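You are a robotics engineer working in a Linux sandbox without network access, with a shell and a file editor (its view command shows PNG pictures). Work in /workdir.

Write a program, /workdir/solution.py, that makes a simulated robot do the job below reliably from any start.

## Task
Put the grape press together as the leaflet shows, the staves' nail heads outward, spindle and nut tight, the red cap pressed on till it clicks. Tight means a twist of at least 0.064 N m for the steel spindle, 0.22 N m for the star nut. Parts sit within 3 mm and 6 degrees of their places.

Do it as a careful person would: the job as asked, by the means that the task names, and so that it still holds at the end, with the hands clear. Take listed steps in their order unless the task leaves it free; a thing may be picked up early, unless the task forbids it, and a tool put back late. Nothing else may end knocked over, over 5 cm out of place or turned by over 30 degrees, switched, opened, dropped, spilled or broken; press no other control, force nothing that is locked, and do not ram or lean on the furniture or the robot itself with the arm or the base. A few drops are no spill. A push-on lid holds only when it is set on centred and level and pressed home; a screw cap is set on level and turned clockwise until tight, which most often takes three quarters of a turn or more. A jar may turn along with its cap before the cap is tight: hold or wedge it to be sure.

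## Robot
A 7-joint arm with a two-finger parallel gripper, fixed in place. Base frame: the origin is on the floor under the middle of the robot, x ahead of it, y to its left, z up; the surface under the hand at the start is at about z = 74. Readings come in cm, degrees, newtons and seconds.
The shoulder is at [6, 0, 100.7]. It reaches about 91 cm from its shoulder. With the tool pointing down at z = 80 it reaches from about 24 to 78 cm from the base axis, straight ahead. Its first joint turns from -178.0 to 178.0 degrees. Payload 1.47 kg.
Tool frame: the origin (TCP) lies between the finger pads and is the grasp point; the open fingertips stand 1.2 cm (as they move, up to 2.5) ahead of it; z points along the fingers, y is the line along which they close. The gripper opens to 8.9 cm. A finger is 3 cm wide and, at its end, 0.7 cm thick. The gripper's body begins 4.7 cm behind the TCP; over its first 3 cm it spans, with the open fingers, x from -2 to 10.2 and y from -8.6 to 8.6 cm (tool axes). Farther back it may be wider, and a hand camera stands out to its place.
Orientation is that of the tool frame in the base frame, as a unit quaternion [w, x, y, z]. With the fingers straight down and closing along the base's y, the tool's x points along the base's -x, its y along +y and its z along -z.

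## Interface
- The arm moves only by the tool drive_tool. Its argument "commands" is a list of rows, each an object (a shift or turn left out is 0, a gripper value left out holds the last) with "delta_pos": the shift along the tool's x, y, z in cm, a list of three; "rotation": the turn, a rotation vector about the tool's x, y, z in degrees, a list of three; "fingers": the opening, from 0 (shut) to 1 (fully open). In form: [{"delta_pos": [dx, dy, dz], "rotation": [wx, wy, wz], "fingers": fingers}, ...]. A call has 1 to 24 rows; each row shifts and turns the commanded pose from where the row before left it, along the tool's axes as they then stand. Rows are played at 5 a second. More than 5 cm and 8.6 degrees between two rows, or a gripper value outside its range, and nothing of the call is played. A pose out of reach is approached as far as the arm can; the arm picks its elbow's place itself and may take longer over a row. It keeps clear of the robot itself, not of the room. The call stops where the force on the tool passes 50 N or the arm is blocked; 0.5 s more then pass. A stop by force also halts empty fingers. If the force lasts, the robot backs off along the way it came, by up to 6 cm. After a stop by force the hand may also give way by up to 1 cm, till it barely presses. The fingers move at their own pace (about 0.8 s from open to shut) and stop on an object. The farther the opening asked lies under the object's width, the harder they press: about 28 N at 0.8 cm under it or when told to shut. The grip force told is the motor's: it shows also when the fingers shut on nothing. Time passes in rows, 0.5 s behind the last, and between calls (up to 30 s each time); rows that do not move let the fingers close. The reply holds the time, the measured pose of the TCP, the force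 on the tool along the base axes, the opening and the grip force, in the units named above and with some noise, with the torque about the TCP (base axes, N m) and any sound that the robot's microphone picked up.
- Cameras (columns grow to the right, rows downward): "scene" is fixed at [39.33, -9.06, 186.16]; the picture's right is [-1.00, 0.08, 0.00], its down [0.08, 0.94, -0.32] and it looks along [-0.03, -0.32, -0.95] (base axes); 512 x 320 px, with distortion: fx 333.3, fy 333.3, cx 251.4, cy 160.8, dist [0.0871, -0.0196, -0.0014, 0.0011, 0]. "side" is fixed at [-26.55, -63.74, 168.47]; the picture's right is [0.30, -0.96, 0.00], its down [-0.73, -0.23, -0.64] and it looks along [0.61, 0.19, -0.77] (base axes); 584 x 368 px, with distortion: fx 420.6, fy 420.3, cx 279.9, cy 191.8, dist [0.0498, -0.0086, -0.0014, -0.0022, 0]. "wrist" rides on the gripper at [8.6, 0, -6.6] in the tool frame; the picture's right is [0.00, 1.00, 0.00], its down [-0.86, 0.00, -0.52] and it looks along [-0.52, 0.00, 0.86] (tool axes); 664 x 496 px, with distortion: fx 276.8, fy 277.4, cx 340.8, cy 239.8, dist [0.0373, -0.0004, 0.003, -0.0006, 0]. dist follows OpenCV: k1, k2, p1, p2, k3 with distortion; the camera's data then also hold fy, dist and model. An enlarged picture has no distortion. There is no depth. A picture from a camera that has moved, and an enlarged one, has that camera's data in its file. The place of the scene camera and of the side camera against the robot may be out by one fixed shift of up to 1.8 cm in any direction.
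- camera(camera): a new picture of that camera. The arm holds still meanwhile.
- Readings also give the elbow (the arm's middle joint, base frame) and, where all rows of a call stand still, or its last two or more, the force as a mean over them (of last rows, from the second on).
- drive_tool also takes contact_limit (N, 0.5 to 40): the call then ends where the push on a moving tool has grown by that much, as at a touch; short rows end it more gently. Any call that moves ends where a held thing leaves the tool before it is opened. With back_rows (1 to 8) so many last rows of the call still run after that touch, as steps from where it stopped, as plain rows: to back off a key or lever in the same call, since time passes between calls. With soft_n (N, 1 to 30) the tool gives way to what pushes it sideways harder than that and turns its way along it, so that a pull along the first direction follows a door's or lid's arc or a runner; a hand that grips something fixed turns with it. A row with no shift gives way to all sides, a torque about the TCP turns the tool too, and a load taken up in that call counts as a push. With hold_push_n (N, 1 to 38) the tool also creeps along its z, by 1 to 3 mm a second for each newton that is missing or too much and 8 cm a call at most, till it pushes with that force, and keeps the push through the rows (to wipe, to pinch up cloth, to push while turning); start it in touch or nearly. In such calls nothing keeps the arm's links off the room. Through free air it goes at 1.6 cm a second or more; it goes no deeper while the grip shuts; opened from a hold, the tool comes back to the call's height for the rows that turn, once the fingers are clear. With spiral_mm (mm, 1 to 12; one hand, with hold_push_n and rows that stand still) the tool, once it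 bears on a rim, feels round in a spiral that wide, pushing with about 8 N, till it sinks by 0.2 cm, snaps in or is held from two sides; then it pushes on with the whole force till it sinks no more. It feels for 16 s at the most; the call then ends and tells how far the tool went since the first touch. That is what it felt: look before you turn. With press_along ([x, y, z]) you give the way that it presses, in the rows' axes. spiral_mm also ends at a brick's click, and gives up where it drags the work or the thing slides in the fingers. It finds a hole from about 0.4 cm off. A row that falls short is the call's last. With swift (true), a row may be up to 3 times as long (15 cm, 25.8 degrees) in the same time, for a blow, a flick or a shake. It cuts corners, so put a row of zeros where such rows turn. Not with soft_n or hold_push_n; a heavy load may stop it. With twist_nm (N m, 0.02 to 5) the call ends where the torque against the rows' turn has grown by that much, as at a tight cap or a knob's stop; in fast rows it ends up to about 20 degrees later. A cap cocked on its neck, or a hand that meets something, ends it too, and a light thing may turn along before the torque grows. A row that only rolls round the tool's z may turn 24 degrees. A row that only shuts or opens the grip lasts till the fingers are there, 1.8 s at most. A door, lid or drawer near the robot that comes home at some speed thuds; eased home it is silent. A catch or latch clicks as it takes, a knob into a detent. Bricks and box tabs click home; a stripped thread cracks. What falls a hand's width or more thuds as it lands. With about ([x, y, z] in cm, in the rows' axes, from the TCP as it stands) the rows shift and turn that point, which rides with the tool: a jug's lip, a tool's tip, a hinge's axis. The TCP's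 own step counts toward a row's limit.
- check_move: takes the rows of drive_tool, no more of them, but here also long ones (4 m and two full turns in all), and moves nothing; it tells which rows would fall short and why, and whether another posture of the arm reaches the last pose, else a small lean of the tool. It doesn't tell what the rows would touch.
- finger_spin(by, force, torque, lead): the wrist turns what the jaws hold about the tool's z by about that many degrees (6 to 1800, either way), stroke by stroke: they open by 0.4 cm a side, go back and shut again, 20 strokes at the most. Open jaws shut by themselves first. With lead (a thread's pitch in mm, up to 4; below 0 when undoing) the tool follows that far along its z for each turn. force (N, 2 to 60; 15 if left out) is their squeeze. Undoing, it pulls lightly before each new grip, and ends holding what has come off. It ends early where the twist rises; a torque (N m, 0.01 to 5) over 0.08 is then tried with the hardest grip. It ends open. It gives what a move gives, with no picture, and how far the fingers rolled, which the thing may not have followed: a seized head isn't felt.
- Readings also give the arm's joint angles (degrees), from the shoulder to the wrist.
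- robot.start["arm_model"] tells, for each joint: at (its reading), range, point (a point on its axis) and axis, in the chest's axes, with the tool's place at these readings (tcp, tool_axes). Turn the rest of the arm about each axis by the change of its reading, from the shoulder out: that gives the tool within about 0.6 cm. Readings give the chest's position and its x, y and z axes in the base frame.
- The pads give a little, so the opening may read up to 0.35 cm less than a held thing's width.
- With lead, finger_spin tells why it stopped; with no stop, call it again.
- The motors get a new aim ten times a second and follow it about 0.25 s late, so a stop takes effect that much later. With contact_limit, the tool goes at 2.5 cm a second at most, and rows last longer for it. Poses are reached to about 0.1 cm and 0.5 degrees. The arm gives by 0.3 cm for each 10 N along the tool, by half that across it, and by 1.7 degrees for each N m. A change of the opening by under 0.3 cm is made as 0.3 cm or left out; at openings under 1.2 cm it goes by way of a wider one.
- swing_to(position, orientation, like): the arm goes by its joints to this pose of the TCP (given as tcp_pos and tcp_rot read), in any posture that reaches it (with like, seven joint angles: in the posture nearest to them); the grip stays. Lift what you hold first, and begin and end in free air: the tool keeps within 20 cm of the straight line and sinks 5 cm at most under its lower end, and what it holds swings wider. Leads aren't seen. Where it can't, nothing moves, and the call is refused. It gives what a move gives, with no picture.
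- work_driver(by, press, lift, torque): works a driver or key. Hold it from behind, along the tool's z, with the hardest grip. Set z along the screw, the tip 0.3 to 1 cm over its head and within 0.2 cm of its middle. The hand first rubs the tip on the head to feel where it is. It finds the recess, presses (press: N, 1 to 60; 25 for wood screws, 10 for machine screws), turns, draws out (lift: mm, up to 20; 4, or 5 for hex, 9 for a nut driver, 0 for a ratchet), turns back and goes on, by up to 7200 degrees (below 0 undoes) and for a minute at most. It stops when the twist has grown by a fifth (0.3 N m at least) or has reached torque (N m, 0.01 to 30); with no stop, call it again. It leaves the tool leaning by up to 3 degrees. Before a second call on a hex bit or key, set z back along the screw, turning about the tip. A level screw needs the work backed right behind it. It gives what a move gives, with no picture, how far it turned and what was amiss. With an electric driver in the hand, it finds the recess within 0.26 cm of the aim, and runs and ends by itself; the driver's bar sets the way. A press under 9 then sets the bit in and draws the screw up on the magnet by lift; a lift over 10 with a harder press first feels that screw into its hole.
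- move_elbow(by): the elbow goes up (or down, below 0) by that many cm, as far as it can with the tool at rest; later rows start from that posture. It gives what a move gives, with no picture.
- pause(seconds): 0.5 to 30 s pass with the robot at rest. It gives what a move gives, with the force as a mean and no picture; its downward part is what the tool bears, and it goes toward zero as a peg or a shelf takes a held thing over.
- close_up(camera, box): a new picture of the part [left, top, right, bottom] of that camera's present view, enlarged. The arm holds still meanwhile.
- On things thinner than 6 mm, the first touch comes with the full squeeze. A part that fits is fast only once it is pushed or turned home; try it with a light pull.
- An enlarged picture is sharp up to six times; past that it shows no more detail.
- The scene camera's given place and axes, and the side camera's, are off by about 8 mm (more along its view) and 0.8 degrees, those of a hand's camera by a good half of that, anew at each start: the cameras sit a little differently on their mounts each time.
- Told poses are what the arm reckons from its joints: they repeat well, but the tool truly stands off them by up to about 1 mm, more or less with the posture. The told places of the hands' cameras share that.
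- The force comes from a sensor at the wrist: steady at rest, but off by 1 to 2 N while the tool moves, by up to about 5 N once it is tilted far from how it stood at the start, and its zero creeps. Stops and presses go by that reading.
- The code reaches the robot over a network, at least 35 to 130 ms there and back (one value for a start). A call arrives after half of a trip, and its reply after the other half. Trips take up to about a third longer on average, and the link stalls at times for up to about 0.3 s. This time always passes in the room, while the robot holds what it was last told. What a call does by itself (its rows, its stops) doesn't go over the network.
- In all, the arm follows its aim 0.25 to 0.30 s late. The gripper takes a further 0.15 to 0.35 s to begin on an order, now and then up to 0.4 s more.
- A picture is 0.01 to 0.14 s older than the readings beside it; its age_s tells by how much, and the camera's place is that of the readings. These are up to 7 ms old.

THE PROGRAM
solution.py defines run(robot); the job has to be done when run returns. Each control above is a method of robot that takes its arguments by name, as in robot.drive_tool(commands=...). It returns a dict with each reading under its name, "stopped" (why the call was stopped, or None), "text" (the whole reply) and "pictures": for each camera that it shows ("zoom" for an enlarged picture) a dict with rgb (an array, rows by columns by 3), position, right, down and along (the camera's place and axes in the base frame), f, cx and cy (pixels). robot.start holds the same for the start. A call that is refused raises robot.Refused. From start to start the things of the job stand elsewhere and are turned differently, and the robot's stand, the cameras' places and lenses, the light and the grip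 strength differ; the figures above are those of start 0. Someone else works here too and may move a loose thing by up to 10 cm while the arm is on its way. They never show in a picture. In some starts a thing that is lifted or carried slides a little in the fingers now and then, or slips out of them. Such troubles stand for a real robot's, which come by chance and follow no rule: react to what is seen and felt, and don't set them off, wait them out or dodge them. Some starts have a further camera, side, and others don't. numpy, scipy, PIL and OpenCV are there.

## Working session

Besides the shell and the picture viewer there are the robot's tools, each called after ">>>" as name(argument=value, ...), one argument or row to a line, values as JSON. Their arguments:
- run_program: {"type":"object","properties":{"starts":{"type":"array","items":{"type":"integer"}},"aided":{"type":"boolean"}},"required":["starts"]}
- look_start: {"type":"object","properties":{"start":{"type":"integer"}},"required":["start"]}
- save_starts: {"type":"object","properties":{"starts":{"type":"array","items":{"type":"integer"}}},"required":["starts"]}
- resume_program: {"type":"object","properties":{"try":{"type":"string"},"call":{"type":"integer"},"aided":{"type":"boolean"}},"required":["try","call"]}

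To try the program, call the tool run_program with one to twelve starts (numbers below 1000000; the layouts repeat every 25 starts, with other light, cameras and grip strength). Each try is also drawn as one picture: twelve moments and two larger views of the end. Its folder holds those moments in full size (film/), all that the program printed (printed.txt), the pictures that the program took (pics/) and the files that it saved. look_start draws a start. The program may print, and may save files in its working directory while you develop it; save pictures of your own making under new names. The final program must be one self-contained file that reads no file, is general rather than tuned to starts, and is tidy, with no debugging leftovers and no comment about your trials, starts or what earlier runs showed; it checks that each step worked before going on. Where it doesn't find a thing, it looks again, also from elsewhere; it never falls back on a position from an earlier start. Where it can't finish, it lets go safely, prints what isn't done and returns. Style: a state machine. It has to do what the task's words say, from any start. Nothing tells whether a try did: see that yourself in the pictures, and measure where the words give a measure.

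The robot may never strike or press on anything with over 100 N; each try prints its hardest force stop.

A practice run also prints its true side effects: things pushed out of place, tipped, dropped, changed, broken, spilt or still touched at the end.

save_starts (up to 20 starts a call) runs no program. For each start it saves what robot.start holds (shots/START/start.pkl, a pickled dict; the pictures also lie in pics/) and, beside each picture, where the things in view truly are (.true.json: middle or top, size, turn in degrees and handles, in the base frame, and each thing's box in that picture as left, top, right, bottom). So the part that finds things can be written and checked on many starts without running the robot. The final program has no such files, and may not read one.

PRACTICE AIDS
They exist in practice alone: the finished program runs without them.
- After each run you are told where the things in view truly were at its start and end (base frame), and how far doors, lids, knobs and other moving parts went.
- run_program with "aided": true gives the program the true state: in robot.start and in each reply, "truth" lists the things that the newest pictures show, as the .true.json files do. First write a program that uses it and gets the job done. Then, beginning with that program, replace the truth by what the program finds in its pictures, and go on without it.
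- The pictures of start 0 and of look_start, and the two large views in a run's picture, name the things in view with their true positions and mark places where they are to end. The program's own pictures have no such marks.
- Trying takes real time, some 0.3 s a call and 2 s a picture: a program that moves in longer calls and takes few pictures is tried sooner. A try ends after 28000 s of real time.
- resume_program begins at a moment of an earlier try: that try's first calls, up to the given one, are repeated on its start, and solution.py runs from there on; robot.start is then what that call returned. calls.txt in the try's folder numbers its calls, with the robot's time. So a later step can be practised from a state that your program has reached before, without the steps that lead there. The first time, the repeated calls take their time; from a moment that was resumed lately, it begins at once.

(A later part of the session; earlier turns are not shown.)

```bash
cd /workdir/dev; (timeout 560 python t28.py 0 1 2 3 4 5 > ../tmp/dryA.txt 2>&1 &) ; timeout 560 python t28.py 6 7 8 9 10 11 > ../tmp/dryB.txt 2>&1; sleep 5; cat ../tmp/dryA.txt ../tmp/dryB.txt
```

```text
0 63.1 spin grid(w2.2 36,-1|36,-3)[8s] stav stav(w0.8 5,9|5,-9) stav(w0.8 -4,-9|6,8) 5st stav(w0.8 3,9|-6,8) stav(w0.8 12,28|2,30) hoop boar(w4.0 9,5|10,-1) boar>20(w4.0 30,0|8,6) boar>20 boar(w4.0 20,1|0,0) plat nut cap cup spou>22(w2.5 35,-13|37,4) spou(w2.5 -23,-2|0,0) 32
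1 69.5 hoop>0 plat>0 nut>0 SLIDE 8.8 spin grid(w2.2 36,3|36,-4) 5st stav stav stav(w0.8 2,10|7,7) stav>0(w2.8 20,-2|20,1)[9s] stav stav>rack(w2.8 20,-3|20,-2)[8s] stav hoop boar boar>0(w1.4 38,13|-10,39) boar plat nut cap cup spou>22(w2.5 7,-2|-1,-7)[13s] spou(w2.5 3,23|0,0) 50
2 62.7 spin grid(w2.2 36,-6|36,5)[10s] stav stav(w0.8 4,9|4,-9) stav stav(w0.8 4,9|8,-6) 5st stav hoop boar boar>0(w1.4 19,-7|20,-2) boar plat nut cap cup spou>0(w5.6 29,5|20,0) spou 45
3 61.3 spin grid(w2.2 36,6|35,6)[10s] 5st stav stav stav(w0.8 6,8|8,6) stav(w0.8 6,8|-5,9) stav(w0.8 18,24|6,29) hoop boar boar>0(w1.4 19,6|15,-13) boar plat nut cap cup spou(w2.5 16,-17|0,0) 26
4 53.1 spin grid(w2.2 36,-6|36,3)[12s] 5st stav stav stav stav(w0.8 11,28|-12,28) stav(w0.8 13,27|9,29) hoop boar boar plat nut cap cup spou>22(w2.5 5,-5|7,-1)[11s] spou(w2.5 -23,2|0,0) 37
6 56.1 spin grid(w2.2 36,-5|36,-2)[12s] 5st 5st hoop boar boar plat nut cap cup spou>0(w5.6 -31,-15|3,30)[7s] spou 45
7 54.8 spin grid(w2.2 35,6|36,-3)[11s] 5st 5st hoop(w1.0 10,1|2,10) boar>0 boar boar plat nut cap cup spou(w2.5 -18,-14|0,0) 27
8 63.0 spin grid(w2.2 36,-2|36,-4)[6s] stav stav(w0.8 6,8|4,-9) stav(w0.8 -5,-9|6,8) stav(w0.8 5,8|9,-5) 5st stav hoop boar boar plat nut cap cup spou(w2.5 -9,9|1,-10) 21
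9 59.4 spin grid(w2.2 19,-31|36,4)[14s] 5st stav stav stav(w0.8 6,8|8,6) stav(w0.8 10,17|-8,18) stav(w0.8 22,33|10,39) hoop boar boar(w4.0 3,10|-10,2) plat nut cap cup spou(w2.5 -16,-17|0,0) 27
10 67.6 hoop>0 cap>0 SLIDE 6.7 spin grid(w2.2 36,-1|36,-6)[11s] 5st stav stav(w0.8 5,9|-9,4) stav(w0.8 5,9|7,7) stav(w0.8 13,27|-15,26) stav(w0.8 19,35|7,39) hoop boar boar plat nut cap cup spou(w2.5 8,-21|0,0) 28
11 60.3 spin grid(w2.2 36,-4|35,-6)[10s] 5st stav stav stav stav>rack(w2.8 10,-1|10,-1)[9s] stav stav>0(w2.8 10,-1|9,5)[7s] stav hoop boar boar(w4.0 27,-13|29,6) plat nut cap cup(w5.5 10,-1|8,-6) spou(w2.5 11,-3|0,0) 57
```

```bash
cd /workdir/dev; cat p0_head.py p1_mesh.py p2_parts.py
```

```text
"""Assembles the grape press, step by step as its leaflet shows.

Lengths are in cm, angles in degrees, poses are 4x4 matrices in the base frame.
"""
from itertools import islice, product

import cv2
import numpy as np
from scipy import ndimage
from scipy.optimize import least_squares
from scipy.spatial import ConvexHull, KDTree
from scipy.spatial.transform import Rotation

TABLE = 74.0


# ---------------------------------------------------------------- poses

def pose(p=(0, 0, 0), R=np.eye(3)):
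    T = np.eye(4)
    T[:3, :3], T[:3, 3] = R, p
    return T


def shift(x=0.0, y=0.0, z=0.0):
    return pose((x, y, z))


def turn(x=0.0, y=0.0, z=0.0):
    return pose(R=Rotation.from_rotvec([x, y, z], degrees=True).as_matrix())


def flat(x, y, z, yaw=0.0):
    """The pose of a thing that stands upright."""
    return shift(x, y, z) @ turn(z=yaw)


def nudge(d):
    """A small motion from three shifts and a rotation vector."""
    return pose(d[:3], Rotation.from_rotvec(d[3:6], degrees=True).as_matrix())


def inv(T):
    return pose(-T[:3, :3].T @ T[:3, 3], T[:3, :3].T)


def apply(T, P):
    return np.asarray(P, float) @ T[:3, :3].T + T[:3, 3]


def rotvec(T):
    return Rotation.from_matrix(T[:3, :3]).as_rotvec(degrees=True)


def yaw_of(T):
    return np.degrees(np.arctan2(T[1, 0] - T[0, 1], T[0, 0] + T[1, 1]))


def tilt_of(T):
    return np.degrees(np.arccos(np.clip(T[2, 2], -1, 1)))


def wrap(a, period=360.0):
    return (a + period / 2) % period - period / 2


def unit(v):
    return v / np.maximum(np.linalg.norm(v, axis=-1, keepdims=True), 1e-12)


DOWN = turn(y=180)


# ---------------------------------------------------------------- meshes

def loft(rings, capped=True):
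    """A solid through rings of points, each anticlockwise seen from the next ring's side."""
    V = np.concatenate(rings).astype(float)
    n, F = len(rings[0]), []
    for k in range(len(rings) - (1 if capped else 0)):
        a, b = k * n, (k + 1) % len(rings) * n
        for i in range(n):
            j = (i + 1) % n
            F += [(a + i, a + j, b + j), (a + i, b + j, b + i)]
    if capped:
        m, last = len(V), len(V) - n
        V = np.vstack([V, V[:n].mean(0), V[last:].mean(0)])
        F += [(m, (i + 1) % n, i) for i in range(n)]
        F += [(m + 1, last + i, last + (i + 1) % n) for i in range(n)]
    return V, np.array(F)


def level(xy, z):
    return np.c_[np.asarray(xy, float), np.full(len(xy), z)]


def circle(r, n, phase=0.0):
    a = np.radians(phase) + np.arange(n) * 2 * np.pi / n
    return r * np.c_[np.cos(a), np.sin(a)]


def rect(x0, x1, y0, y1):
    return np.array([(x0, y0), (x1, y0), (x1, y1), (x0, y1)], float)


def prism(xy, z0, z1):
    return loft([level(xy, z0), level(xy, z1)])


def box(x0, x1, y0, y1, z0, z1):
    return prism(rect(x0, x1, y0, y1), z0, z1)


def lathe(profile, n=36, phase=0.0, hollow=False):
    """A turned solid from (radius, height) pairs: up the outside and, if hollow, down the inside."""
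    return loft([level(circle(r, n, phase), z) for r, z in profile], capped=not hollow)


def moved(solid, T):
    return apply(T, solid[0]), solid[1]


class Mesh:
    """Triangles with their edges. The solids in `blank` hide other edges but show none."""

    def __init__(self, solids, blank=()):
        self.solids, self.blank = solids, blank
        V, F, sharp_faces = [], [], sum(len(f) for _, f in solids)
        for v, f in list(solids) + list(blank):
            F.append(f + sum(len(w) for w in V))
            V.append(v)
        self.V, self.F = np.vstack(V), np.vstack(F)
        A, B, C = self.V[self.F.T]
        self.N = unit(np.cross(B - A, C - A))
        sides = {}
        for k, f in enumerate(self.F[:sharp_faces].tolist()):
            for i in range(3):
                sides.setdefault((min(f[i], f[i - 1]), max(f[i], f[i - 1])), []).append(k)
        self.E = np.array(list(sides), int).reshape(-1, 2)
        self.EF = np.array(list(sides.values()), int).reshape(-1, 2)
        self.crease = (self.N[self.EF[:, 0]] * self.N[self.EF[:, 1]]).sum(1) < 0.85

    def edges(self, eye):
        """The edges that show from a point, and which of them are outlines."""
        front = ((eye - self.V[self.F[:, 0]]) * self.N).sum(1) > 0
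        a, b = front[self.EF.T]
        keep = (a != b) | (a & b & self.crease)
        return self.E[keep], (a != b)[keep]

    def hides(self, eye, P, margin=0.06):
        """Which of the points the mesh hides from the eye."""
        A, B, C = self.V[self.F.T] - eye
        front = (A * self.N).sum(1) < 0
        A, B, C, N = A[front], B[front], C[front], self.N[front]
        reach = np.linalg.norm(P - eye, axis=1)
        D = (P - eye) / reach[:, None]
        hit = (D @ np.cross(A, B).T <= 0) & (D @ np.cross(B, C).T <= 0) & (D @ np.cross(C, A).T <= 0)
        i, k = np.nonzero(hit)
        depth = (A[k] * N[k]).sum(1) / np.minimum((D[i] * N[k]).sum(1), -1e-9)
        hidden = np.zeros(len(P), bool)
        hidden[i[depth < reach[i] - margin]] = True
        return hidden

    def joined(self, others):
        """One mesh of this and others, given as (mesh, pose)."""
        return Mesh(self.solids + [moved(solid, T) for mesh, T in others for solid in mesh.solids], self.blank)

    def centre(self):
        """The middle of the volume."""
        A, B, C = self.V[self.F.T]
        volume = (np.cross(A, B) * C).sum(1)
        return volume @ (A + B + C) / 4 / volume.sum()

    def dots(self, gap=0.4):
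        """Points spread over the surface."""
        P = [self.V]
        for a, b, c in self.V[self.F]:
            a, b, c = min((a, b, c), (b, c, a), (c, a, b), key=lambda t: -np.linalg.norm(t[1] - t[2]))
            u, v = np.meshgrid(*(np.linspace(0, 1, int(np.linalg.norm(e) / gap) + 2) for e in (b - a, c - a)))
            P.append(a + u[u + v <= 1, None] * (b - a) + v[u + v <= 1, None] * (c - a))
        P = np.vstack(P)
        P = P[np.argsort(-P[:, 2], kind="stable")]
        return P[np.unique(np.round(P / (0.75 * gap)), axis=0, return_index=True)[1]]


# ---------------------------------------------------------------- the things of the job

def tip(width):
    """How far the fingertips stand ahead of the TCP at an opening."""
    return np.sqrt(5.5 ** 2 - (width / 2 - 0.9) ** 2) - 2.99


def hand_boxes(width):
    """The hand and wrist as boxes (x0, x1, y0, y1, z0, z1) in the tool frame."""
    w, t = width / 2, tip(width)
    finger = [(1.5, 0.7, t - 0.8, t), (1.5, 1.45, t - 7, t - 0.75), (1.2, 2.4, -7, t - 4.4),
              (1.0, 3.5, -7.5, t - 5.2), (0.9, min(5.3, 8.7 - w), -10, t - 5.85)]
    return np.array([(-x, x, *sorted((s * w, s * (w + u))), z0, z1) for x, u, z0, z1 in finger for s in (-1, 1)] + [
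        (-2.1, 3.3, -5.2, 5.2, -16, -4.6), (-2.8, 3.3, -5.2, 5.2, -16, -7), (-5.5, -2, -1.7, 1.7, -11.7, -7.8),
        (7.3, 10.9, -1.4, 1.4, -9.5, -5.8), (3, 9, -1.8, 1.8, -16, -9.7), (-5, 5, -5, 5, -36, -14)])


def hand_mesh(width):
    """What the wrist camera sees of the hand, a little larger than it is."""
    return Mesh([], [box(*b[:4] + (-0.1, 0.1, -0.03, 0.03), max(b[4], -8), b[5] + 0.1) for b in hand_boxes(width)[:11]])


def pinch(point, closing, width, depths, tilts=range(-180, 180, 10), cost=0.0, asides=(0, -0.9, 0.9)):
    """Grips that close along a level axis of a thing, as (tool pose in its frame, width, cost).

    The point lies on the pads, one of the depths behind the fingertips and one of the asides from
    their middle. At tilt 0 the fingers point down the thing's z; the first depth is the best.
    """
    grips = []
    for side in (0, 180):
        for tilt in tilts:
            for k, depth in enumerate(depths):
                for aside in asides:
                    G = (flat(*point, closing - 90 + side) @ turn(y=tilt) @ DOWN
                         @ shift(aside, 0, depth - tip(width)))
                    grips.append((G, width, cost + abs(tilt) / 40 + 0.5 * k + abs(aside)))
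    return grips


def nip(point, width, cost, tilts=range(20, 61, 10)):
    """Slanting grips along x with a corner of the pads, for a thin thing that lies flat."""
    return pinch(point, 0, width, [0.25], [sign * tilt for tilt in tilts for sign in (-1, 1)], cost, (-1.22, 1.22))


def loosened(grips):
    """The grips turned askew: good enough to move a thing to a better place, though it may turn in the fingers."""
    return [(G @ shift(z=tip(width) - 0.5) @ skew @ shift(z=0.5 - tip(wide)), wide, cost + abs(a) / 20)
            for G, width, cost in grips[::3] for a in (-28, -15, 15, 28)
            for skew, span in ((turn(z=a), 3.0), (turn(x=a), 1.6))
            for wide in [(width + span * np.sin(np.radians(abs(a)))) / np.cos(np.radians(a))] if wide < 8]


class Kind:
    """A sort of thing: its coloured solids, the turns that leave it the same and the grips that hold it.

    It can lie in so many `ways`, and drops into them if it is set down turned by one of the `slants`.
    `nails` are the places of dark nail heads on the face that looks along -y.
    """

    def __init__(self, name, skins, grips=(), fold=1, flips=None, blank=(), ways=1, slants=(), nails=()):
        self.name, self.grips, self.colour, self.slants, self.nails = name, list(grips), skins[-1][0], slants, nails
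        self.skins = [(colour, Mesh(solids)) for colour, solids in skins]
        self.mesh = Mesh([solid for _, solids in skins for solid in solids], blank)
        self.dots, self.centre = self.mesh.dots(), self.mesh.centre()
        self.bounds = np.c_[self.mesh.V.min(0), self.mesh.V.max(0)].reshape(1, 6)
        self.radius = np.linalg.norm(self.mesh.V - self.centre, axis=1).max()
        self.round = fold == 0
        self.same = [turn(z=a) for a in np.arange(0, 360, 360 / (fold or 18))]
        if flips is not None:
            self.same += [S @ shift(z=flips) @ turn(x=180) for S in self.same]
        self.rests = [self.resting(np.array([0, 0, -1.0]))] if ways == 1 else self.find_rests()[:ways]

    def resting(self, down):
        """The pose on the level z = 0, its middle over the origin, with that direction down."""
        axis = np.cross(down, (0, 0, -1))
        angle = np.degrees(np.arccos(np.clip(-down[2], -1, 1)))
        T = turn(*(unit(axis) * angle)) if np.linalg.norm(axis) > 1e-6 else turn(x=angle)
        return shift(*-apply(T, self.centre)[:2], -apply(T, self.mesh.V)[:, 2].min()) @ T

    def find_rests(self):
        """The different ways in which it can lie on a level, upright first and then the lowest."""
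        planes = ConvexHull(self.mesh.V).equations
        normals, heights = planes[:, :3], -(planes[:, :3] @ self.centre + planes[:, 3])
        feet = self.centre + normals * heights[:, None]
        steady = (feet @ normals.T + planes[:, 3]).max(1) < 1e-5
        downs = []
        for n in normals[steady][np.argsort(normals[steady, 2])]:
            if all(max(n @ S[:3, :3] @ d for S in self.same) < 0.97 for d in downs):
                downs.append(n)
        rests = [self.resting(n) for n in downs]
        return rests[:1] + sorted(rests[1:], key=lambda T: apply(T, self.centre)[2])

    def settled(self, T, level):
        """The resting pose on a level that is most like a pose."""
        rest = max((R @ S for R in self.rests for S in self.same), key=lambda R: R[2, :3] @ T[2, :3])
        return flat(*apply(T, self.centre)[:2], level, yaw_of(T @ inv(rest))) @ rest

    def slanted(self, T):
        """The poses on the table from which it drops into a resting pose there."""
        poses = [T @ shift(*self.centre) @ S @ shift(*-self.centre) for S in self.slants]
        return [shift(z=TABLE - apply(U, self.mesh.V)[:, 2].min()) @ U for U in poses]

    def offset(self, T, goal):
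        """How far a pose is from a goal, in cm and degrees, and the like goal that is nearest."""
        if self.round:
            likes = [goal @ S @ turn(z=yaw_of(inv(goal @ S) @ T)) for S in self.same[::18]]
        else:
            likes = [goal @ S for S in self.same]
        angles = [np.linalg.norm(rotvec(inv(G) @ T)) for G in likes]
        G = likes[int(np.argmin(angles))]
        return np.linalg.norm(apply(T, self.centre) - apply(G, self.centre)), min(angles), G


def around(solid, count, phase=0.0):
    return [moved(solid, turn(z=phase + 360 * k / count)) for k in range(count)]


def tube(outer, inner, z0, z1, n=36, phase=0.0):
    return lathe([(outer, z0), (outer, z1), (inner, z1), (inner, z0)], n, phase, hollow=True)


def stave_solid(foot=0.0):
    sections = [(foot, 1.39, -0.55), (7.2, 1.39, -0.55), (7.22, 1.39, -0.25), (8.5, 1.39, -0.25), (8.8, 1.21, 0.0)]
    return loft([level(rect(-x, x, y, 0.55), z) for z, x, y in sections])


def pan_kind():
    def ten_sided(profile):
        return lathe([(a / np.cos(np.pi / 10), z) for a, z in profile], 10, hollow=True)

    def wedge(inset, z):
        return level([(5.4, inset - 0.244), (6.565, inset - 0.623), (6.565, 0.623 - inset), (5.4, 0.244 - inset)], z)

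    lug, hole = rect(8.5, 11.75, -1.3, 1.3), rect(9.85, 11.15, -0.65, 0.65)
    red = [tube(9.19, 8.665, 6.3, 8.18, 24, 7.5), tube(8.6, 0.53, 6.4, 7.0, 24, 7.5),
           ten_sided([(5.19, 6.9), (5.19, 8.44), (5.04, 8.6), (4.77, 8.6), (4.77, 6.9)]),
           ten_sided([(6.74, 6.9), (6.74, 8.6), (6.52, 8.6), (6.37, 8.44), (6.37, 6.9)]),
           loft([level(lug, 4.1), level(lug, 6.05), level(hole, 6.05), level(hole, 4.1)], capped=False),
           *around(loft([wedge(0, 6.9), wedge(0, 8.44), wedge(0.15, 8.6)]), 10)]
    base = [box(-9.93, 19.74, -9.76, 9.76, 0, 1.0), moved(tube(2.75, 2.41, 0.95, 1.68, 32), shift(15.97)),
            *around(moved(lathe([(0.5, 1.5), (0.5, 2.1)], 12), shift(10.97)), 4, 45)]
    legs = around(loft([level(rect(9, 10.4, -0.9, 0.9), 1.2), level(rect(6.5, 8.5, -0.9, 0.9), 6.4)]), 4, 45)
    grips = [grip for a in (-90, -54, 54, 90)
             for grip in pinch((*circle(5.755, 1, a)[0], 8.1), a, 1.97, [0.4], (0,), abs(a) / 100, (0,))]
    return Kind("pan", [("wood", base), ("red", red)], grips, blank=legs)


def rack_kind(slots):
    """The rack, with staves in the given slots."""
    return Kind("rack", [("wood", [box(-5.5, 5.5, -17, 12, 0, 2.05)] + [moved(stave_solid(1.2), S) for S in slots])])


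def board_kind():
    rays = circle(1, 40)[:21]
    rim, notch = (np.maximum(P, (-9, 0.15)) for P in (5.07 * rays, 1.255 * rays / np.abs(rays).max(1, keepdims=True)))
    half = loft([np.array([(*a, 0), (*a, 1.13), (*b, 1.13), (*b, 0)]) for a, b in zip(notch, rim)])
    solids = [half, box(-1.98, 1.98, 1.6, 3.0, 1.11, 7.98)]
    grips = pinch((0, 2.3, 7.2), 0, 3.96, [0.8]) + pinch((0, 2.3, 7.2), 90, 1.4, [0.8], cost=0.6)
    grips += pinch((0, 2.3, 5.5), 0, 3.96, [0.6], cost=2)
    return Kind("pressing board", [("oak", solids)], grips, ways=3, slants=(turn(x=-20), turn(x=20)))


def spout_kind():
    peg = loft([level(rect(-r, r, -r, r), z) for r, z in ((0.42, -1.75), (0.6, -1.55), (0.6, 0.05))])
    solids = [box(-1, 4.6, -1.25, 1.25, 0, 0.29), peg, *around(box(-2.8, 2.8, 1.01, 1.25, 0.28, 1.46), 2)]
    solids[2:] = [moved(wall, shift(1.8)) for wall in solids[2:]]
    grips = (pinch((3.1, 0, 0.75), 90, 2.5, [0.7, 0.35], cost=0.2) + pinch((1.9, 0, 0.75), 90, 2.5, [0.7, 0.35])
             + pinch((1.8, 0, 0.5), 0, 5.6, [0.6, 0.25, -0.1], cost=1.5) + pinch((0.3, 0, 0.75), 90, 2.5, [0.6], cost=1.0)
             + [(shift(2.9, side * 0.9, 0.73) @ turn(x=-side * 90) @ G, width, cost)
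                for side in (-1, 1) for G, width, cost in pinch((0, 0, 0), 90, 1.46, [0.5], range(-40, 41, 10), 2.5)])
    return Kind("spout", [("grey", solids)], grips, ways=6, slants=(turn(y=-23),))


SLOTS = [flat(x, y, 0.8) for y in (-10, -5, 0, 5, 10) for x in (-2.5, 2.5)]
PAN = pan_kind()
RACK = rack_kind([])
STAND = Kind("stand", [("wood", [lathe([(3.0, 0), (3.0, 1.63)]), lathe([(1.2, 1.6), (1.2, 4.53)], 24)])], fold=0)
LEAFLET = Kind("leaflet", [("paper", [
    loft([level(rect(x, x + 8, 15.5 * u - 0.5, 22 - 5 * u), 27.5 * u) for u in np.linspace(0, 1, 5)]) for x in range(-24, 24, 8)])])
SPINDLE = Kind("spindle", [("grey", [lathe([(0.42, 0), (0.5, 0.1), (0.5, 1.0), (0.6, 1.02), (0.6, 10.05)], 20),
                                     lathe([(0.59, 10.0), (0.59, 15.05), (0.48, 15.2)], 20)])],
               pinch((0, 0, 12.2), 0, 1.2, [1.5], (0,)) + pinch((0, 0, 13.6), 0, 1.2, [1.0], cost=1.0)
               + [grip for z in (9.5, 7.0, 12.0, 4.5, 2.5) for cost in [2.5 + abs(z - 9) / 4]
                  for grip in pinch((0, 0, z), 0, 1.2, [0.4, 0.25], (-100, -90, -80, 80, 90, 100), cost)
                  + nip((0, 0, z), 1.2, cost + 0.5, (*range(20, 71, 10), *range(110, 161, 10)))], fold=0, ways=2)
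GRID = Kind("drain grid", [("white", [lathe([(4.7, 0), (4.7, 1.6)], 48), tube(1.1, 0.65, 1.55, 3.4, 24)])],
            pinch((0, 0, 2.8), 0, 2.2, [0.55, 0.3], range(-180, 180, 6)), fold=0, ways=3)
STAVE = Kind("stave", [("oak", [stave_solid()])],
             pinch((0, 0.15, 8.0), 90, 0.8, [0.45]) + pinch((0, 0.05, 7.7), 0, 2.78, [0.7, 0.35], cost=2.0)
             + nip((0, 0, 6.6), 2.78, 2.5) + nip((0, 0.15, 7.7), 2.78, 2.6) + nip((0, -0.05, 7.5), 2.78, 2.6)
             + [grip for z in (6.0, 4.0, 1.1) for grip in pinch((0, 0, z), 0, 2.78, [0.5], cost=4.2 - z / 4)]
             + [grip for z in (5.8, 4.4, 3.0, 1.5) for cost in [1.5 + abs(z - 4.4) / 3]
                for grip in pinch((0, 0, z), 0, 2.78, [0.33], (-90, 90), cost) + nip((0, 0, z), 2.78, cost + 1, (*range(30, 81, 10), 105, 120))]
             + [grip for z in (6.0, 1.0) for grip in pinch((0, 0, z), 90, 1.1, [0.7], cost=4.2 - z / 4)],
             ways=5, nails=[(0, -0.56, 2.85), (0, -0.56, 5.88)])
HOOP = Kind("hoop", [("black", [tube(6.7, 6.4, 0, 1.38, 48), *around(box(6.5, 9.36, -0.49, 0.49, 0.1, 1.28), 2)])],
            pinch((8.4, 0, 0.7), 90, 1.0, [0.45, 0.2], range(-40, 41, 10)), fold=2, flips=1.38)
BOARD = board_kind()
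PLATE = Kind("thrust plate", [("red", [lathe([(2.79, 0), (2.79, 1.0), (0.78, 1.0), (0.66, 0.88), (0.66, 0)], 40, hollow=True)])],
             pinch((0, 0, 0.6), 0, 5.55, [0.42, 0.15], range(-50, 51, 10)), fold=0, flips=1.0)
NUT = Kind("star nut", [("black", [tube(1.39, 0.64, 0, 2.0, 32), *around(box(1, 2.63, -0.49, 0.49, 0.65, 1.87), 4)])],
           pinch((0, 0, 1.25), 0, 5.4, [0.7, 0.35]), fold=4, ways=4)
CAP = Kind("cap", [("red", [lathe([(1.09, 0), (1.09, 1.39), (0.7, 1.8)], 32)])],
           pinch((0, 0, 0.85), 0, 2.18, [0.55, 0.25]) + pinch((0, 0, 0.35), 0, 2.18, [0.28], cost=1.5, asides=(-0.6, 0.6)),
           fold=0, ways=3)
CUP = Kind("cup", [("blue", [lathe([(2.3, 0), (2.69, 2.43), (2.8, 4.42), (2.47, 4.42), (2.0, 0.3)], hollow=True),
                             lathe([(2.1, 0.02), (2.1, 0.3)], 12)])],
           pinch((0, 0, 3.4), 0, 5.55, [0.9, 0.4]), fold=0, ways=3)
SPOUT = spout_kind()
```

```bash
cd /workdir/dev; cat p3_view.py p4_search.py
```

```text
# ---------------------------------------------------------------- pictures and edge fitting

MOUNT = pose((8.64, 0, -6.64), np.array([[0, -0.8557, -0.5175], [1, 0, 0], [0, -0.5175, 0.8557]]))


def fill(points, mesh, eye, shape):
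    """A mask of the mesh's triangles that face the eye, its corners being at the given pixels (NaN: out of sight)."""
    mask = np.zeros(shape, np.uint8)
    facing = (((eye - mesh.V[mesh.F[:, 0]]) * mesh.N).sum(1) > 0) & ~np.isnan(points[mesh.F, 0]).any(1)
    for corners in np.round(np.clip(points[mesh.F[facing]], -4000, 4000) * 16).astype(np.int32):
        cv2.fillConvexPoly(mask, corners, 1, shift=4)
    return mask


class View:
    """A wrist picture with its lens, the tool's pose and the camera's pose."""

    def __init__(self, pic, tcp, mount=MOUNT, opening=8.9):
        self.rgb = pic["rgb"]
        self.soft = cv2.GaussianBlur(np.sqrt(self.rgb.astype(np.float32) + 8) * 16, (0, 0), 0.9)
        self.h, self.w = self.rgb.shape[:2]
        self.f = np.array([pic["f"], pic.get("fy", pic["f"])], float)
        self.c = np.array([pic["cx"], pic["cy"]], float)
        self.dist = np.array(pic.get("dist", np.zeros(5)), float)
        axes = np.array([pic["right"], pic["down"], pic["along"]], float).T
        self.tool = pose(tcp, Rotation.from_matrix(axes @ MOUNT[:3, :3].T).as_matrix())
        self.cam, self.hand, self.colours = self.tool @ mount, hand_mesh(opening), None

    def pixels(self, Q):
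        """Pixel places of points given in the camera's axes."""
        xy = Q[..., :2] / np.maximum(Q[..., 2:], 1e-3)
        k1, k2, p1, p2, _ = self.dist
        x, y = np.clip(xy[..., 0], -3, 3), np.clip(xy[..., 1], -3, 3)
        r2 = x * x + y * y
        g = 1 + k1 * r2 + k2 * np.minimum(r2, 2) ** 2
        xd = x * g + 2 * p1 * x * y + p2 * (r2 + 2 * x * x)
        yd = y * g + 2 * p2 * x * y + p1 * (r2 + 2 * y * y)
        return np.stack([xd, yd], -1) * self.f + self.c

    def project(self, P):
        return self.pixels(apply(inv(self.cam), P))

    def inside(self, uv, margin=2):
        return ((uv >= margin) & (uv <= np.array([self.w, self.h]) - 1 - margin)).all(-1)

    def on_level(self, uv, z):
        """Where the rays through pixels meet the level z."""
        K = np.array([[self.f[0], 0, self.c[0]], [0, self.f[1], self.c[1]], [0, 0, 1]])
        xy = cv2.undistortPoints(np.array(uv, float).reshape(-1, 1, 2), K, self.dist)[:, 0]
        d = np.c_[xy, np.ones(len(xy))] @ self.cam[:3, :3].T
        return self.cam[:3, 3] + d * ((z - self.cam[2, 3]) / np.minimum(d[:, 2:], -1e-3))

    def silhouette(self, mesh, T):
        Q = apply(inv(self.cam) @ T, mesh.V)
        points = np.where(Q[:, 2:] > 0.5, self.pixels(Q), np.nan)
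        return fill(points, mesh, apply(inv(T), self.cam[:3, 3]), (self.h, self.w))

    def sample(self, image, uv):
        uv = uv.astype(np.float32)
        return cv2.remap(image, uv[..., 0], uv[..., 1], cv2.INTER_LINEAR, borderMode=cv2.BORDER_REPLICATE)


class Trace:
    """Points along the visible edges of a mesh in one view, and where the picture shows those edges."""

    def __init__(self, view, mesh, T, covers=(), most=500):
        """T is the mesh's pose in the camera's axes; covers are (mesh, pose) pairs in the same axes."""
        self.view, self.mesh, self.T = view, mesh, T
        eye = inv(T)[:3, 3]
        E, outline = mesh.edges(eye)
        ends = apply(T, mesh.V[E])
        px = view.pixels(ends)
        length = np.linalg.norm(px[:, 1] - px[:, 0], axis=1) * (ends[..., 2].min(1) > 1)
        count = np.ceil(length / max(5.0, length.sum() / (2 * most)) - 0.25).astype(int)
        k = np.repeat(np.arange(len(E)), count)
        t = ((np.arange(len(k)) - np.repeat(np.cumsum(count) - count, count) + 0.5) / count[k])[:, None]
        P = mesh.V[E[k, 0]] * (1 - t) + mesh.V[E[k, 1]] * t
        Q = apply(T, P)
        ok = view.inside(view.pixels(Q), 4)
        ok[ok] = ~mesh.hides(eye, P[ok])
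        for other, U in covers:
            ok[ok] = ~other.hides(inv(U)[:3, 3], apply(inv(U), Q[ok]))
        k = k[ok]
        self.E, self.t, self.P, self.outline = E[k], t[ok], P[ok], outline[k]
        self.uv = view.pixels(Q[ok])
        self.along = unit(px[k, 1] - px[k, 0])
        self.across = self.along[:, ::-1] * (1, -1)
        self.scale = view.f[0] / np.median(Q[ok, 2]) if ok.any() else 1.0

    def search(self, reach):
        """Finds a clear edge within `reach` cm across each point. A long reach trusts the outline most."""
        coarse = reach > 0.3
        self.reach = max(2.5, reach * self.scale)
        n = int(np.ceil(self.reach)) + 2
        self.found, self.weight = self.uv.copy(), np.zeros(len(self.uv))
        if not len(self.uv):
            return self
        steps = np.arange(-n, n + 1)
        line = self.uv[:, None] + steps[None, :, None] * self.across[:, None]
        tone = sum(self.view.sample(self.view.soft, line + s * self.along[:, None]) for s in (-1.5, 0, 1.5)) / 3
        g = np.linalg.norm(tone[:, 2:] - tone[:, :-2], axis=2) / 2
        left, mid, right = g[:, :-2], g[:, 1:-1], g[:, 2:]
        offset = steps[2:-2] + 0.5 * (right - left) / np.maximum(2 * mid - left - right, 1e-6)
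        peak = (mid > left) & (mid >= right) & (mid > 1.6)
        strength = np.minimum(mid, 25) if coarse else np.sqrt(np.minimum(mid, 14))
        merit = peak * strength * np.exp((-1 if coarse else -2) * np.clip(offset / self.reach, -3, 3) ** 2)
        rows, best = np.arange(len(merit)), merit.argmax(1)
        hit = merit[rows, best] > 0
        self.found = self.uv + np.where(hit, offset[rows, best], 0)[:, None] * self.across
        self.weight = hit * np.minimum(mid[rows, best] / 8, 1)
        if coarse:
            view = self.view
            mask = fill(view.pixels(apply(self.T, self.mesh.V)), self.mesh, inv(self.T)[:3, 3], (view.h, view.w))
            inner = view.sample(mask, self.uv[:, None] + self.across[:, None] * np.array([[-3], [3]])).min(1) > 0
            self.weight[inner] *= 0.1
        return self

    def errors(self, T):
        return ((self.view.pixels(apply(T, self.P)) - self.found) * self.across).sum(1)


def fit_edges(sigma, scene, reaches, most=500):
    """Fits parameters, zero at first and spread by sigma, so that meshes match the pictures' edges.

    scene(x) lists (view, mesh, pose in the camera's axes, covers). Returns x, the share of
    matching edge points for each entry, and the spread of x.
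    """
    sigma = np.asarray(sigma, float)
    x, free = np.zeros(len(sigma)), np.nonzero(sigma)[0]
    for reach in reaches:
        traces = [Trace(*entry, most=most).search(reach) for entry in scene(x)]
        weight = np.concatenate([t.weight for t in traces])
        width = np.concatenate([np.full(len(t.weight), max(0.6, t.reach / (2 if reach > 0.3 else 3))) for t in traces])

        def errors(y):
            return np.concatenate([t.errors(entry[2]) for t, entry in zip(traces, scene(y))])

        e = errors(x)
        J = np.stack([(errors(x + 1e-3 * (np.arange(len(x)) == i)) - e) / 1e-3 for i in free], 1)
        step = np.zeros(len(free))
        for _ in range(5):
            w = 0.15 * weight / (1 + ((e + J @ step) / width) ** 2) ** 2 / width ** 2
            H = J.T @ (J * w[:, None]) + np.diag(sigma[free] ** -2.0)
            step = -np.linalg.solve(H, J.T @ (w * e) + x[free] / sigma[free] ** 2)
        x[free] += step
    spread = np.zeros(len(x))
    spread[free] = np.sqrt(np.diag(np.linalg.inv(H)))
    shares = [float(((np.abs(t.errors(entry[2])) < max(1.2, 0.04 * t.scale)) & (t.weight > 0)).sum() / max(len(t.P), 25))
              for t, entry in zip(traces, scene(x))]
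    return x, shares, spread


# ---------------------------------------------------------------- finding things by colour and outline

MARKS = np.array([(9, 0, 8), (-9, 0, 8), (0, 9, 8), (0, -9, 8), (0, 0, 0)])
WIDE = (0.7, 0.5, 0.35, 0.25, 0.15, 0.1)
FINE = (0.25, 0.15, 0.1, 0.07)


def ramp(x, a, b):
    return np.clip((x - a) / (b - a), 0, 1)


def log_colours(view):
    return np.log(cv2.GaussianBlur(view.rgb.astype(np.float32), (0, 0), 1.0) + 8)


def table_tone(views):
    """The table's colour under this light: the greenest large part of the pictures."""
    L = np.vstack([log_colours(view)[20:300:2, ::2].reshape(-1, 3) for view in views])
    green = L @ (-0.5, 1, -0.5)
    return np.median(L[green > np.percentile(green, 65)], 0).astype(np.float32)


def classify(view, tone):
    """How much each pixel looks like each material, and which pixels the hand leaves free."""
    r, g, b = np.moveaxis(log_colours(view) - tone, 2, 0)
    u, v, light = r - g, b - g, (r + g + b) / 3
    warm, cool = u - 0.1, v - 0.12
    green = ramp(u + v, 0.15, 0.07) * ramp(u, 0.2, 0.1) * ramp(u, -0.28, -0.16) * ramp(light, -1.3, -0.9)
    neutral = ramp(np.hypot(warm, cool), 0.26, 0.16) * ramp(u + v, 0.07, 0.15)
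    wood = ramp(u, 0.08, 0.16) * ramp(u, 1.0, 0.75) * ramp(-cool - 0.55 * warm, 0.0, 0.1)
    oak = ramp(np.abs(u - 0.335 + 0.16 * v) / (0.02 + 0.06 * np.abs(v)), 1.35, 0.85) * ramp(v, -0.2, -0.32)
    dark = ramp(light, -0.45, -0.85) * ramp(np.hypot(warm, cool), 0.6, 0.4) * (1 - 0.6 * green)
    free = 1 - cv2.dilate(view.silhouette(view.hand, view.tool), np.ones((7, 7), np.uint8))
    view.colours = {
        "table": green, "grey": neutral * ramp(light, -1.3, -0.9), "white": neutral * ramp(light, -0.15, 0.15),
        "paper": neutral * ramp(light, -0.45, -0.15), "wood": wood, "oak": oak,
        "red": np.maximum(ramp(warm, 0.06, 0.2) * ramp(-cool - 0.55 * warm, 0.03, -0.05), ramp(u, 0.8, 1.0)),
        "black": np.maximum(dark, neutral * ramp(light, -0.15, -0.45)),
        "blue": ramp(cool - warm, 0.2, 0.4) * ramp(v, 0.15, 0.3), "free": free.astype(np.float32)}
    return view


def plane_grid(middle, half, scale, z):
    steps = np.arange(-half, half + 1) / scale
    x, y = np.meshgrid(middle[0] + steps, middle[1] + steps)
    return np.dstack([x, y, np.full_like(x, z)])


def table_outline(views):
    """The corners of the green table top, as far as the pictures show it."""
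    grid = plane_grid(np.mean([view.cam[:2, 3] for view in views], 0), 80, 1.0, TABLE)
    green = np.max([view.sample(view.colours["table"], uv) * view.inside(uv)
                    for view in views for uv in [view.project(grid)]], 0) > 0.6
    labels, count = ndimage.label(ndimage.binary_opening(green, iterations=2))
    if not count:
        return None
    sizes = ndimage.sum(green, labels, range(1, count + 1))
    keep = np.isin(labels, 1 + np.nonzero(sizes > 0.1 * sizes.max())[0])
    return cv2.convexHull(grid[keep, :2].astype(np.float32))


def find_leaflet(views, pan):
    """The pose of the leaflet that stands behind the press, from the line where it meets the table."""
    x, y = np.meshgrid(np.arange(-50, 51) / 2, np.arange(-6, 7) / 2)
    paper = (np.abs(x) < 21.5) & (y > 0)
    kernel = (paper / paper.sum() - ~paper / (~paper).sum()).astype(np.float32)
    grid, best = plane_grid((0, 0), 110, 2.0, 0.3)[50:-50], (0.5, None)
    for yaw in range(-40, 41, 2):
        frame = pan @ flat(10, 22, 0, yaw)
        total, count = np.zeros((2, *grid.shape[:2]), np.float32)
        for view in views:
            uv = view.project(apply(frame, grid))
            seen = view.sample(view.colours["free"], uv) * view.inside(uv)
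            total += seen * view.sample(view.colours["paper"] - view.colours["table"], uv)
            count += seen
        score = cv2.filter2D(total / np.maximum(count, 1), -1, kernel, borderType=cv2.BORDER_CONSTANT)
        if score.max() > best[0]:
            best = score.max(), frame @ shift(*grid.reshape(-1, 3)[score.argmax(), :2])
    return best[1]


class Search:
    """Looks for one kind of thing in pictures by matching its silhouette to the pixels of its colour.

    Things in `known`, as (kind, pose), are blanked out; of the pan and the rack, only what shows that colour.
    """

    def __init__(self, kind, views, known=()):
        self.kind, self.views = kind, views
        self.scale = float(np.clip(28 / kind.radius, 1.5, 7))
        self.free = []
        for view in views:
            taken = np.zeros((view.h, view.w), np.uint8)
            for other, T in sorted(known, key=lambda entry: entry[0] in (PAN, RACK)):
                nearer = taken.copy()
                for _, mesh in other.skins[::-1]:
                    skin = view.silhouette(mesh, T) > nearer
                    nearer |= skin
                    if other not in (PAN, RACK) or view.colours[kind.colour][skin].sum() > 0.4 * skin.sum():
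                        taken |= skin
            self.free.append(view.colours["free"] * (cv2.dilate(taken, np.ones((5, 5), np.uint8)) == 0))

    def seeds(self, height):
        """Middles of patches of the thing's colour on a level, strongest first."""
        found = []
        for view, free in zip(self.views, self.free):
            small = cv2.resize(view.colours[self.kind.colour] * free, None, fx=0.25, fy=0.25,
                               interpolation=cv2.INTER_AREA)
            size = 0.1 * min(self.kind.radius, 12) * view.f[0] / (view.cam[2, 3] - height)
            blurred = cv2.GaussianBlur(small, (0, 0), max(size, 0.8))
            rows, cols = np.nonzero((blurred == ndimage.maximum_filter(blurred, 5)) & (blurred > 0.05))
            if len(rows):
                found += zip(blurred[rows, cols], view.on_level(np.c_[cols, rows] * 4 + 1.5, height))
        seeds = []
        for _, p in sorted(found, key=lambda f: -f[0]):
            if all(np.linalg.norm(p - q) > 0.5 * self.kind.radius + 0.5 for q in seeds):
                seeds.append(p)
        return seeds

    def best_views(self, middle):
        """The three pictures, with their free pixels, that show a place best."""
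        patch = plane_grid(middle, 4, 4 / self.kind.radius, middle[2])

        def merit(pair):
            uv = pair[0].project(patch)
            shown = (pair[0].sample(pair[1], uv) * pair[0].inside(uv)).mean()
            return shown ** 2 / np.linalg.norm(pair[0].cam[:3, 3] - middle)

        return sorted(zip(self.views, self.free), key=merit)[-3:]

    def match(self, poses, window):
        """For poses with a common middle: the score of each at its best level shift, and the shifted pose."""
        middle, scale = apply(poses[0], self.kind.centre), self.scale
        half, slack = int((1.5 * self.kind.radius + 1) * scale), int(window * scale)
        grid = plane_grid(middle, half + slack, scale, middle[2])
        band = cv2.getStructuringElement(cv2.MORPH_ELLIPSE, (11, 11))
        gain, seen = np.zeros((2, len(poses), 2 * slack + 1, 2 * slack + 1), np.float32)
        for view, free in self.best_views(middle):
            uv, eye = view.project(grid), view.cam[:3, 3]
            visible = view.sample(free, uv) * view.inside(uv)
            evidence = [view.sample(view.colours[colour], uv) * visible for colour, _ in self.kind.skins]
            for k, T in enumerate(poses):
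                covered = np.zeros((2 * half + 1,) * 2, np.uint8)
                for (_, mesh), plane in zip(self.kind.skins[::-1], evidence[::-1]):
                    rays = apply(T, mesh.V) - eye
                    P = eye + rays * (middle[2] - eye[2]) / np.minimum(rays[:, 2:], -1)
                    mask = fill((P - middle)[:, :2] * scale + half, mesh, apply(inv(T), eye), covered.shape) > covered
                    covered |= mask
                    ring = cv2.dilate(mask.astype(np.uint8), band) > covered
                    kernel = (mask / max(mask.sum(), 1) - ring / max(ring.sum(), 1)).astype(np.float32)
                    gain[k] += cv2.matchTemplate(plane, kernel, cv2.TM_CCORR)
                    seen[k] += cv2.matchTemplate(visible, np.maximum(kernel, 0), cv2.TM_CCORR)
        scores = gain / np.maximum(seen, 0.8 * len(self.kind.skins))
        found = []
        for T, score in zip(poses, scores):
            row, col = np.unravel_index(score.argmax(), score.shape)
            found.append((float(score.max()), shift((col - slack) / scale, (row - slack) / scale) @ T))
        return found

    def around(self, place, rests, window):
        """The best ways of lying near a place on a level, best first, as (score, pose)."""
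        found = []
        for rest in rests:
            spins = [0] if self.kind.round and tilt_of(rest) % 179 < 1 else range(0, 360, 12)
            tried = sorted(self.match([flat(*place, a) @ rest for a in spins], window), key=lambda f: -f[0])
            for score, T in tried[:1] + [f for f in tried if self.kind.offset(f[1], tried[0][1])[1] > 60][:1]:
                middle = apply(T, self.kind.centre)
                near = [shift(*middle) @ turn(z=a) @ shift(*-middle) @ T for a in ((-8, -4, 0, 4, 8) if spins != [0] else (0,))]
                found.append(max(self.match(near, 0.15 * self.kind.radius + 0.3), key=lambda f: f[0]))
        return sorted(found, key=lambda f: -f[0])

    def spun(self, T):
        """The hoop's pose, turned about its axis until its handles match best; any other thing's pose as it is."""
        if self.kind is not HOOP:
            return T
        return max(self.match([T @ turn(z=a) for a in range(0, 180, 2)], 0), key=lambda f: f[0])[1]

    def hull(self, place, half, cell, ground):
        """A block of cells about a place: near 1 where all pictures show the thing's colour, -1 under the ground points."""
        corner, size = np.array([place[0] - half, place[1] - half, TABLE - 3 * cell]), int(2 * half / cell) + 1
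        ground = ground[(np.abs(ground - place)[:, :2] < half).all(1)]
        heights = np.full((size, size), TABLE)
        np.maximum.at(heights, tuple(np.int32((ground - corner)[:, :2] / cell).T), ground[:, 2])
        heights = ndimage.grey_erosion(ndimage.grey_closing(heights, 3), 3).reshape(-1, 1)
        layers = int((heights.max() - TABLE + 2 * self.kind.radius) / cell) + 4
        P = corner + cell * (np.moveaxis(np.indices((size, size, layers)), 0, -1).reshape(size * size, layers, 3) + 0.5)
        evidence = []
        for view, free in self.best_views(place):
            uv = view.project(P)
            colour = cv2.dilate(view.colours[self.kind.colour], np.ones((3, 3), np.uint8))
            shown = colour * free + (0.5 + 0.3 * colour) * (1 - free)
            evidence.append(np.where(view.inside(uv), view.sample(shown, uv), 0.5))
        cells = np.where(P[..., 2] < heights - 0.3, -1, np.mean(evidence, 0) ** 2)
        return np.pad(cells.reshape(size, size, layers), 1), corner - cell

    def anyhow(self, place, window, ground, count):
        """Different poses at any slant near a place that keep best within the hull, found by trial and improvement."""
        kind, random = self.kind, np.random.default_rng(0)
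        cell = (kind.radius + window) / 36
        hull, corner = self.hull(place, kind.radius + window, cell, ground)
        dots = kind.dots[random.permutation(len(kind.dots))[:100]] - kind.centre

        def score(spins, middles):
            cells = np.int32((dots @ spins.inv().as_matrix() + middles[:, None] - corner) / cell)
            return hull[tuple(np.moveaxis(cells.clip(0, np.array(hull.shape) - 1), -1, 0))].mean(1)

        odds = np.maximum(hull, 0).ravel() ** 4 + 1e-12
        starts = np.unravel_index(random.choice(hull.size, 6000, p=odds / odds.sum()), hull.shape)
        spins = Rotation.from_quat(random.normal(size=(6000, 4)))
        middles = corner + cell * np.transpose(starts) - spins.apply(random.choice(dots, 6000))
        scores = score(spins, middles)
        for number, step in zip(np.geomspace(1200, 150, 120).astype(int), np.geomspace(0.3, 0.025, 120)):
            best = np.argsort(-scores)[:number]
            spins, middles, scores = spins[best], middles[best], scores[best]
            turned = Rotation.from_rotvec(random.normal(0, step, (number, 3))) * spins
            shifted = middles + random.normal(0, 0.4 * step * kind.radius, (number, 3))
            tried = score(turned, shifted)
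            better = tried > scores
            spins = Rotation.from_quat(np.where(better[:, None], turned.as_quat(), spins.as_quat()))
            middles[better], scores[better] = shifted[better], tried[better]
        poses = [pose(middle, spin) @ shift(*-kind.centre) for middle, spin in zip(middles, spins.as_matrix())]
        return leaders(kind, zip(scores, poses), count)


def leaders(kind, rated, count):
    """Of (merit, pose) pairs, the best poses that differ clearly from each other."""
    poses = []
    for _, T in sorted(rated, key=lambda f: -f[0]):
        if len(poses) < count and all(gap > 1.0 or angle > 20 for gap, angle, _ in (kind.offset(T, U) for U in poses)):
            poses.append(T)
    return poses


def fit_pose(mesh, T, views, sigma, reaches, covers=(), frame=None):
    """Refines a pose by the edges in the pictures. Covers, as (mesh, pose), may hide some of them.

    Sigma is in the axes of `frame`, or in the base axes about the thing's middle.
    Returns the pose and the share of its edges that the pictures bear out.
    """
    frame = shift(*apply(T, mesh.centre())) if frame is None else frame
    local = inv(frame) @ T
    eyes = [inv(view.cam) for view in views]
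    hiding = [[(other, eye @ U) for other, U in [(view.hand, view.tool), *covers]] for view, eye in zip(views, eyes)]
    x, shares, _ = fit_edges(sigma, lambda y: [(view, mesh, eye @ frame @ nudge(y) @ local, hidden)
                                               for view, eye, hidden in zip(views, eyes, hiding)], reaches)
    return frame @ nudge(x) @ local, float(np.mean(sorted(shares)[len(shares) // 2:]))


def in_sight(P, view, covers):
    """Those of the points that lie in a picture and are not hidden."""
    P = P[view.inside(view.project(P))]
    for other, U in [(view.hand, view.tool), *covers]:
        P = P[~other.hides(apply(inv(U), view.cam[:3, 3]), apply(inv(U), P))]
    return P


def colour_share(kind, T, view, covers=()):
    """How much of the thing's visible surface has its colour in a picture."""
    P = in_sight(apply(T, kind.dots[::len(kind.dots) // 400 + 1]), view, covers)
    return float(view.sample(view.colours[kind.colour], view.project(P)[None]).mean()) if len(P) > 5 else 0.0


def nail_score(kind, T, views, covers):
    """From -1 to 1: whether the pictures show nail heads where a thing in this pose turns them to the camera."""
    scores = []
    for view in views if kind.nails else ():
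        for p in in_sight(apply(T, kind.nails), view, covers):
            if unit(p - view.cam[:3, 3]) @ T[:3, 1] > 0.3:
                head, wood = (view.sample(view.soft, view.project(p + circle(r, 8) @ T[:3, (0, 2)].T)[None])[0] for r in (0.1, 0.5))
                scores.append(2 * ramp(np.linalg.norm(np.median(head, 0) - np.median(wood, 0)), 12, 35) - 1)
    return sum(scores) / max(len(scores), 2)


def thread_score(kind, T, views, covers):
    """From -1 to 1: whether the spindle is darker where this pose has its long thread than at its other end."""
    scores = []
    for view in views if kind is SPINDLE else ():
        ends = [in_sight(apply(T, [(0, 0, z) for z in np.arange(low, low + 3.5, 0.25)]), view, covers) for low in (1.5, 10.5)]
        if min(map(len, ends)) > 3 and abs(unit(ends[0][0] - view.cam[:3, 3]) @ T[:3, 2]) < 0.85:
            shank, thread = (view.sample(view.rgb, view.project(P)[None]).mean() + 1 for P in ends)
            scores.append(np.clip(4 * np.log(shank / thread), -1, 1))
    return sum(scores) / max(len(scores), 2)


def calibrate(views, pan):
    """The wrist camera's pose on the hand, and the pan's pose, from pictures of the pan."""
    sightings = []
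    for view in views:
        start = Search(PAN, [view]).match([pan], 2.5)[0][1]
        ray = unit(apply(start, (0, 0, 7)) - view.cam[:3, 3])
        T, share = max((fit_pose(PAN.mesh, shift(*ray * d) @ start, [view], (1, 1, 1, 0.7, 0.7, 2), WIDE)
                        for d in (-1.4, -0.7, 0, 0.7, 1.4)), key=lambda f: f[1])
        if share > 0.62:
            sightings.append((view.tool, apply(inv(view.cam) @ T, MARKS)))

    if len(sightings) < 4:
        return None

    def errors(x):
        marks = apply(pan @ flat(x[6], x[7], 0, x[8]), MARKS)
        gaps = [apply(tool @ MOUNT @ nudge(x), seen) - marks for tool, seen in sightings]
        return np.r_[np.ravel(gaps) / 0.08, x[:6] / 0.5]

    x = least_squares(errors, np.zeros(9), loss="soft_l1").x
    return MOUNT @ nudge(x), pan @ flat(x[6], x[7], 0, x[8])
```

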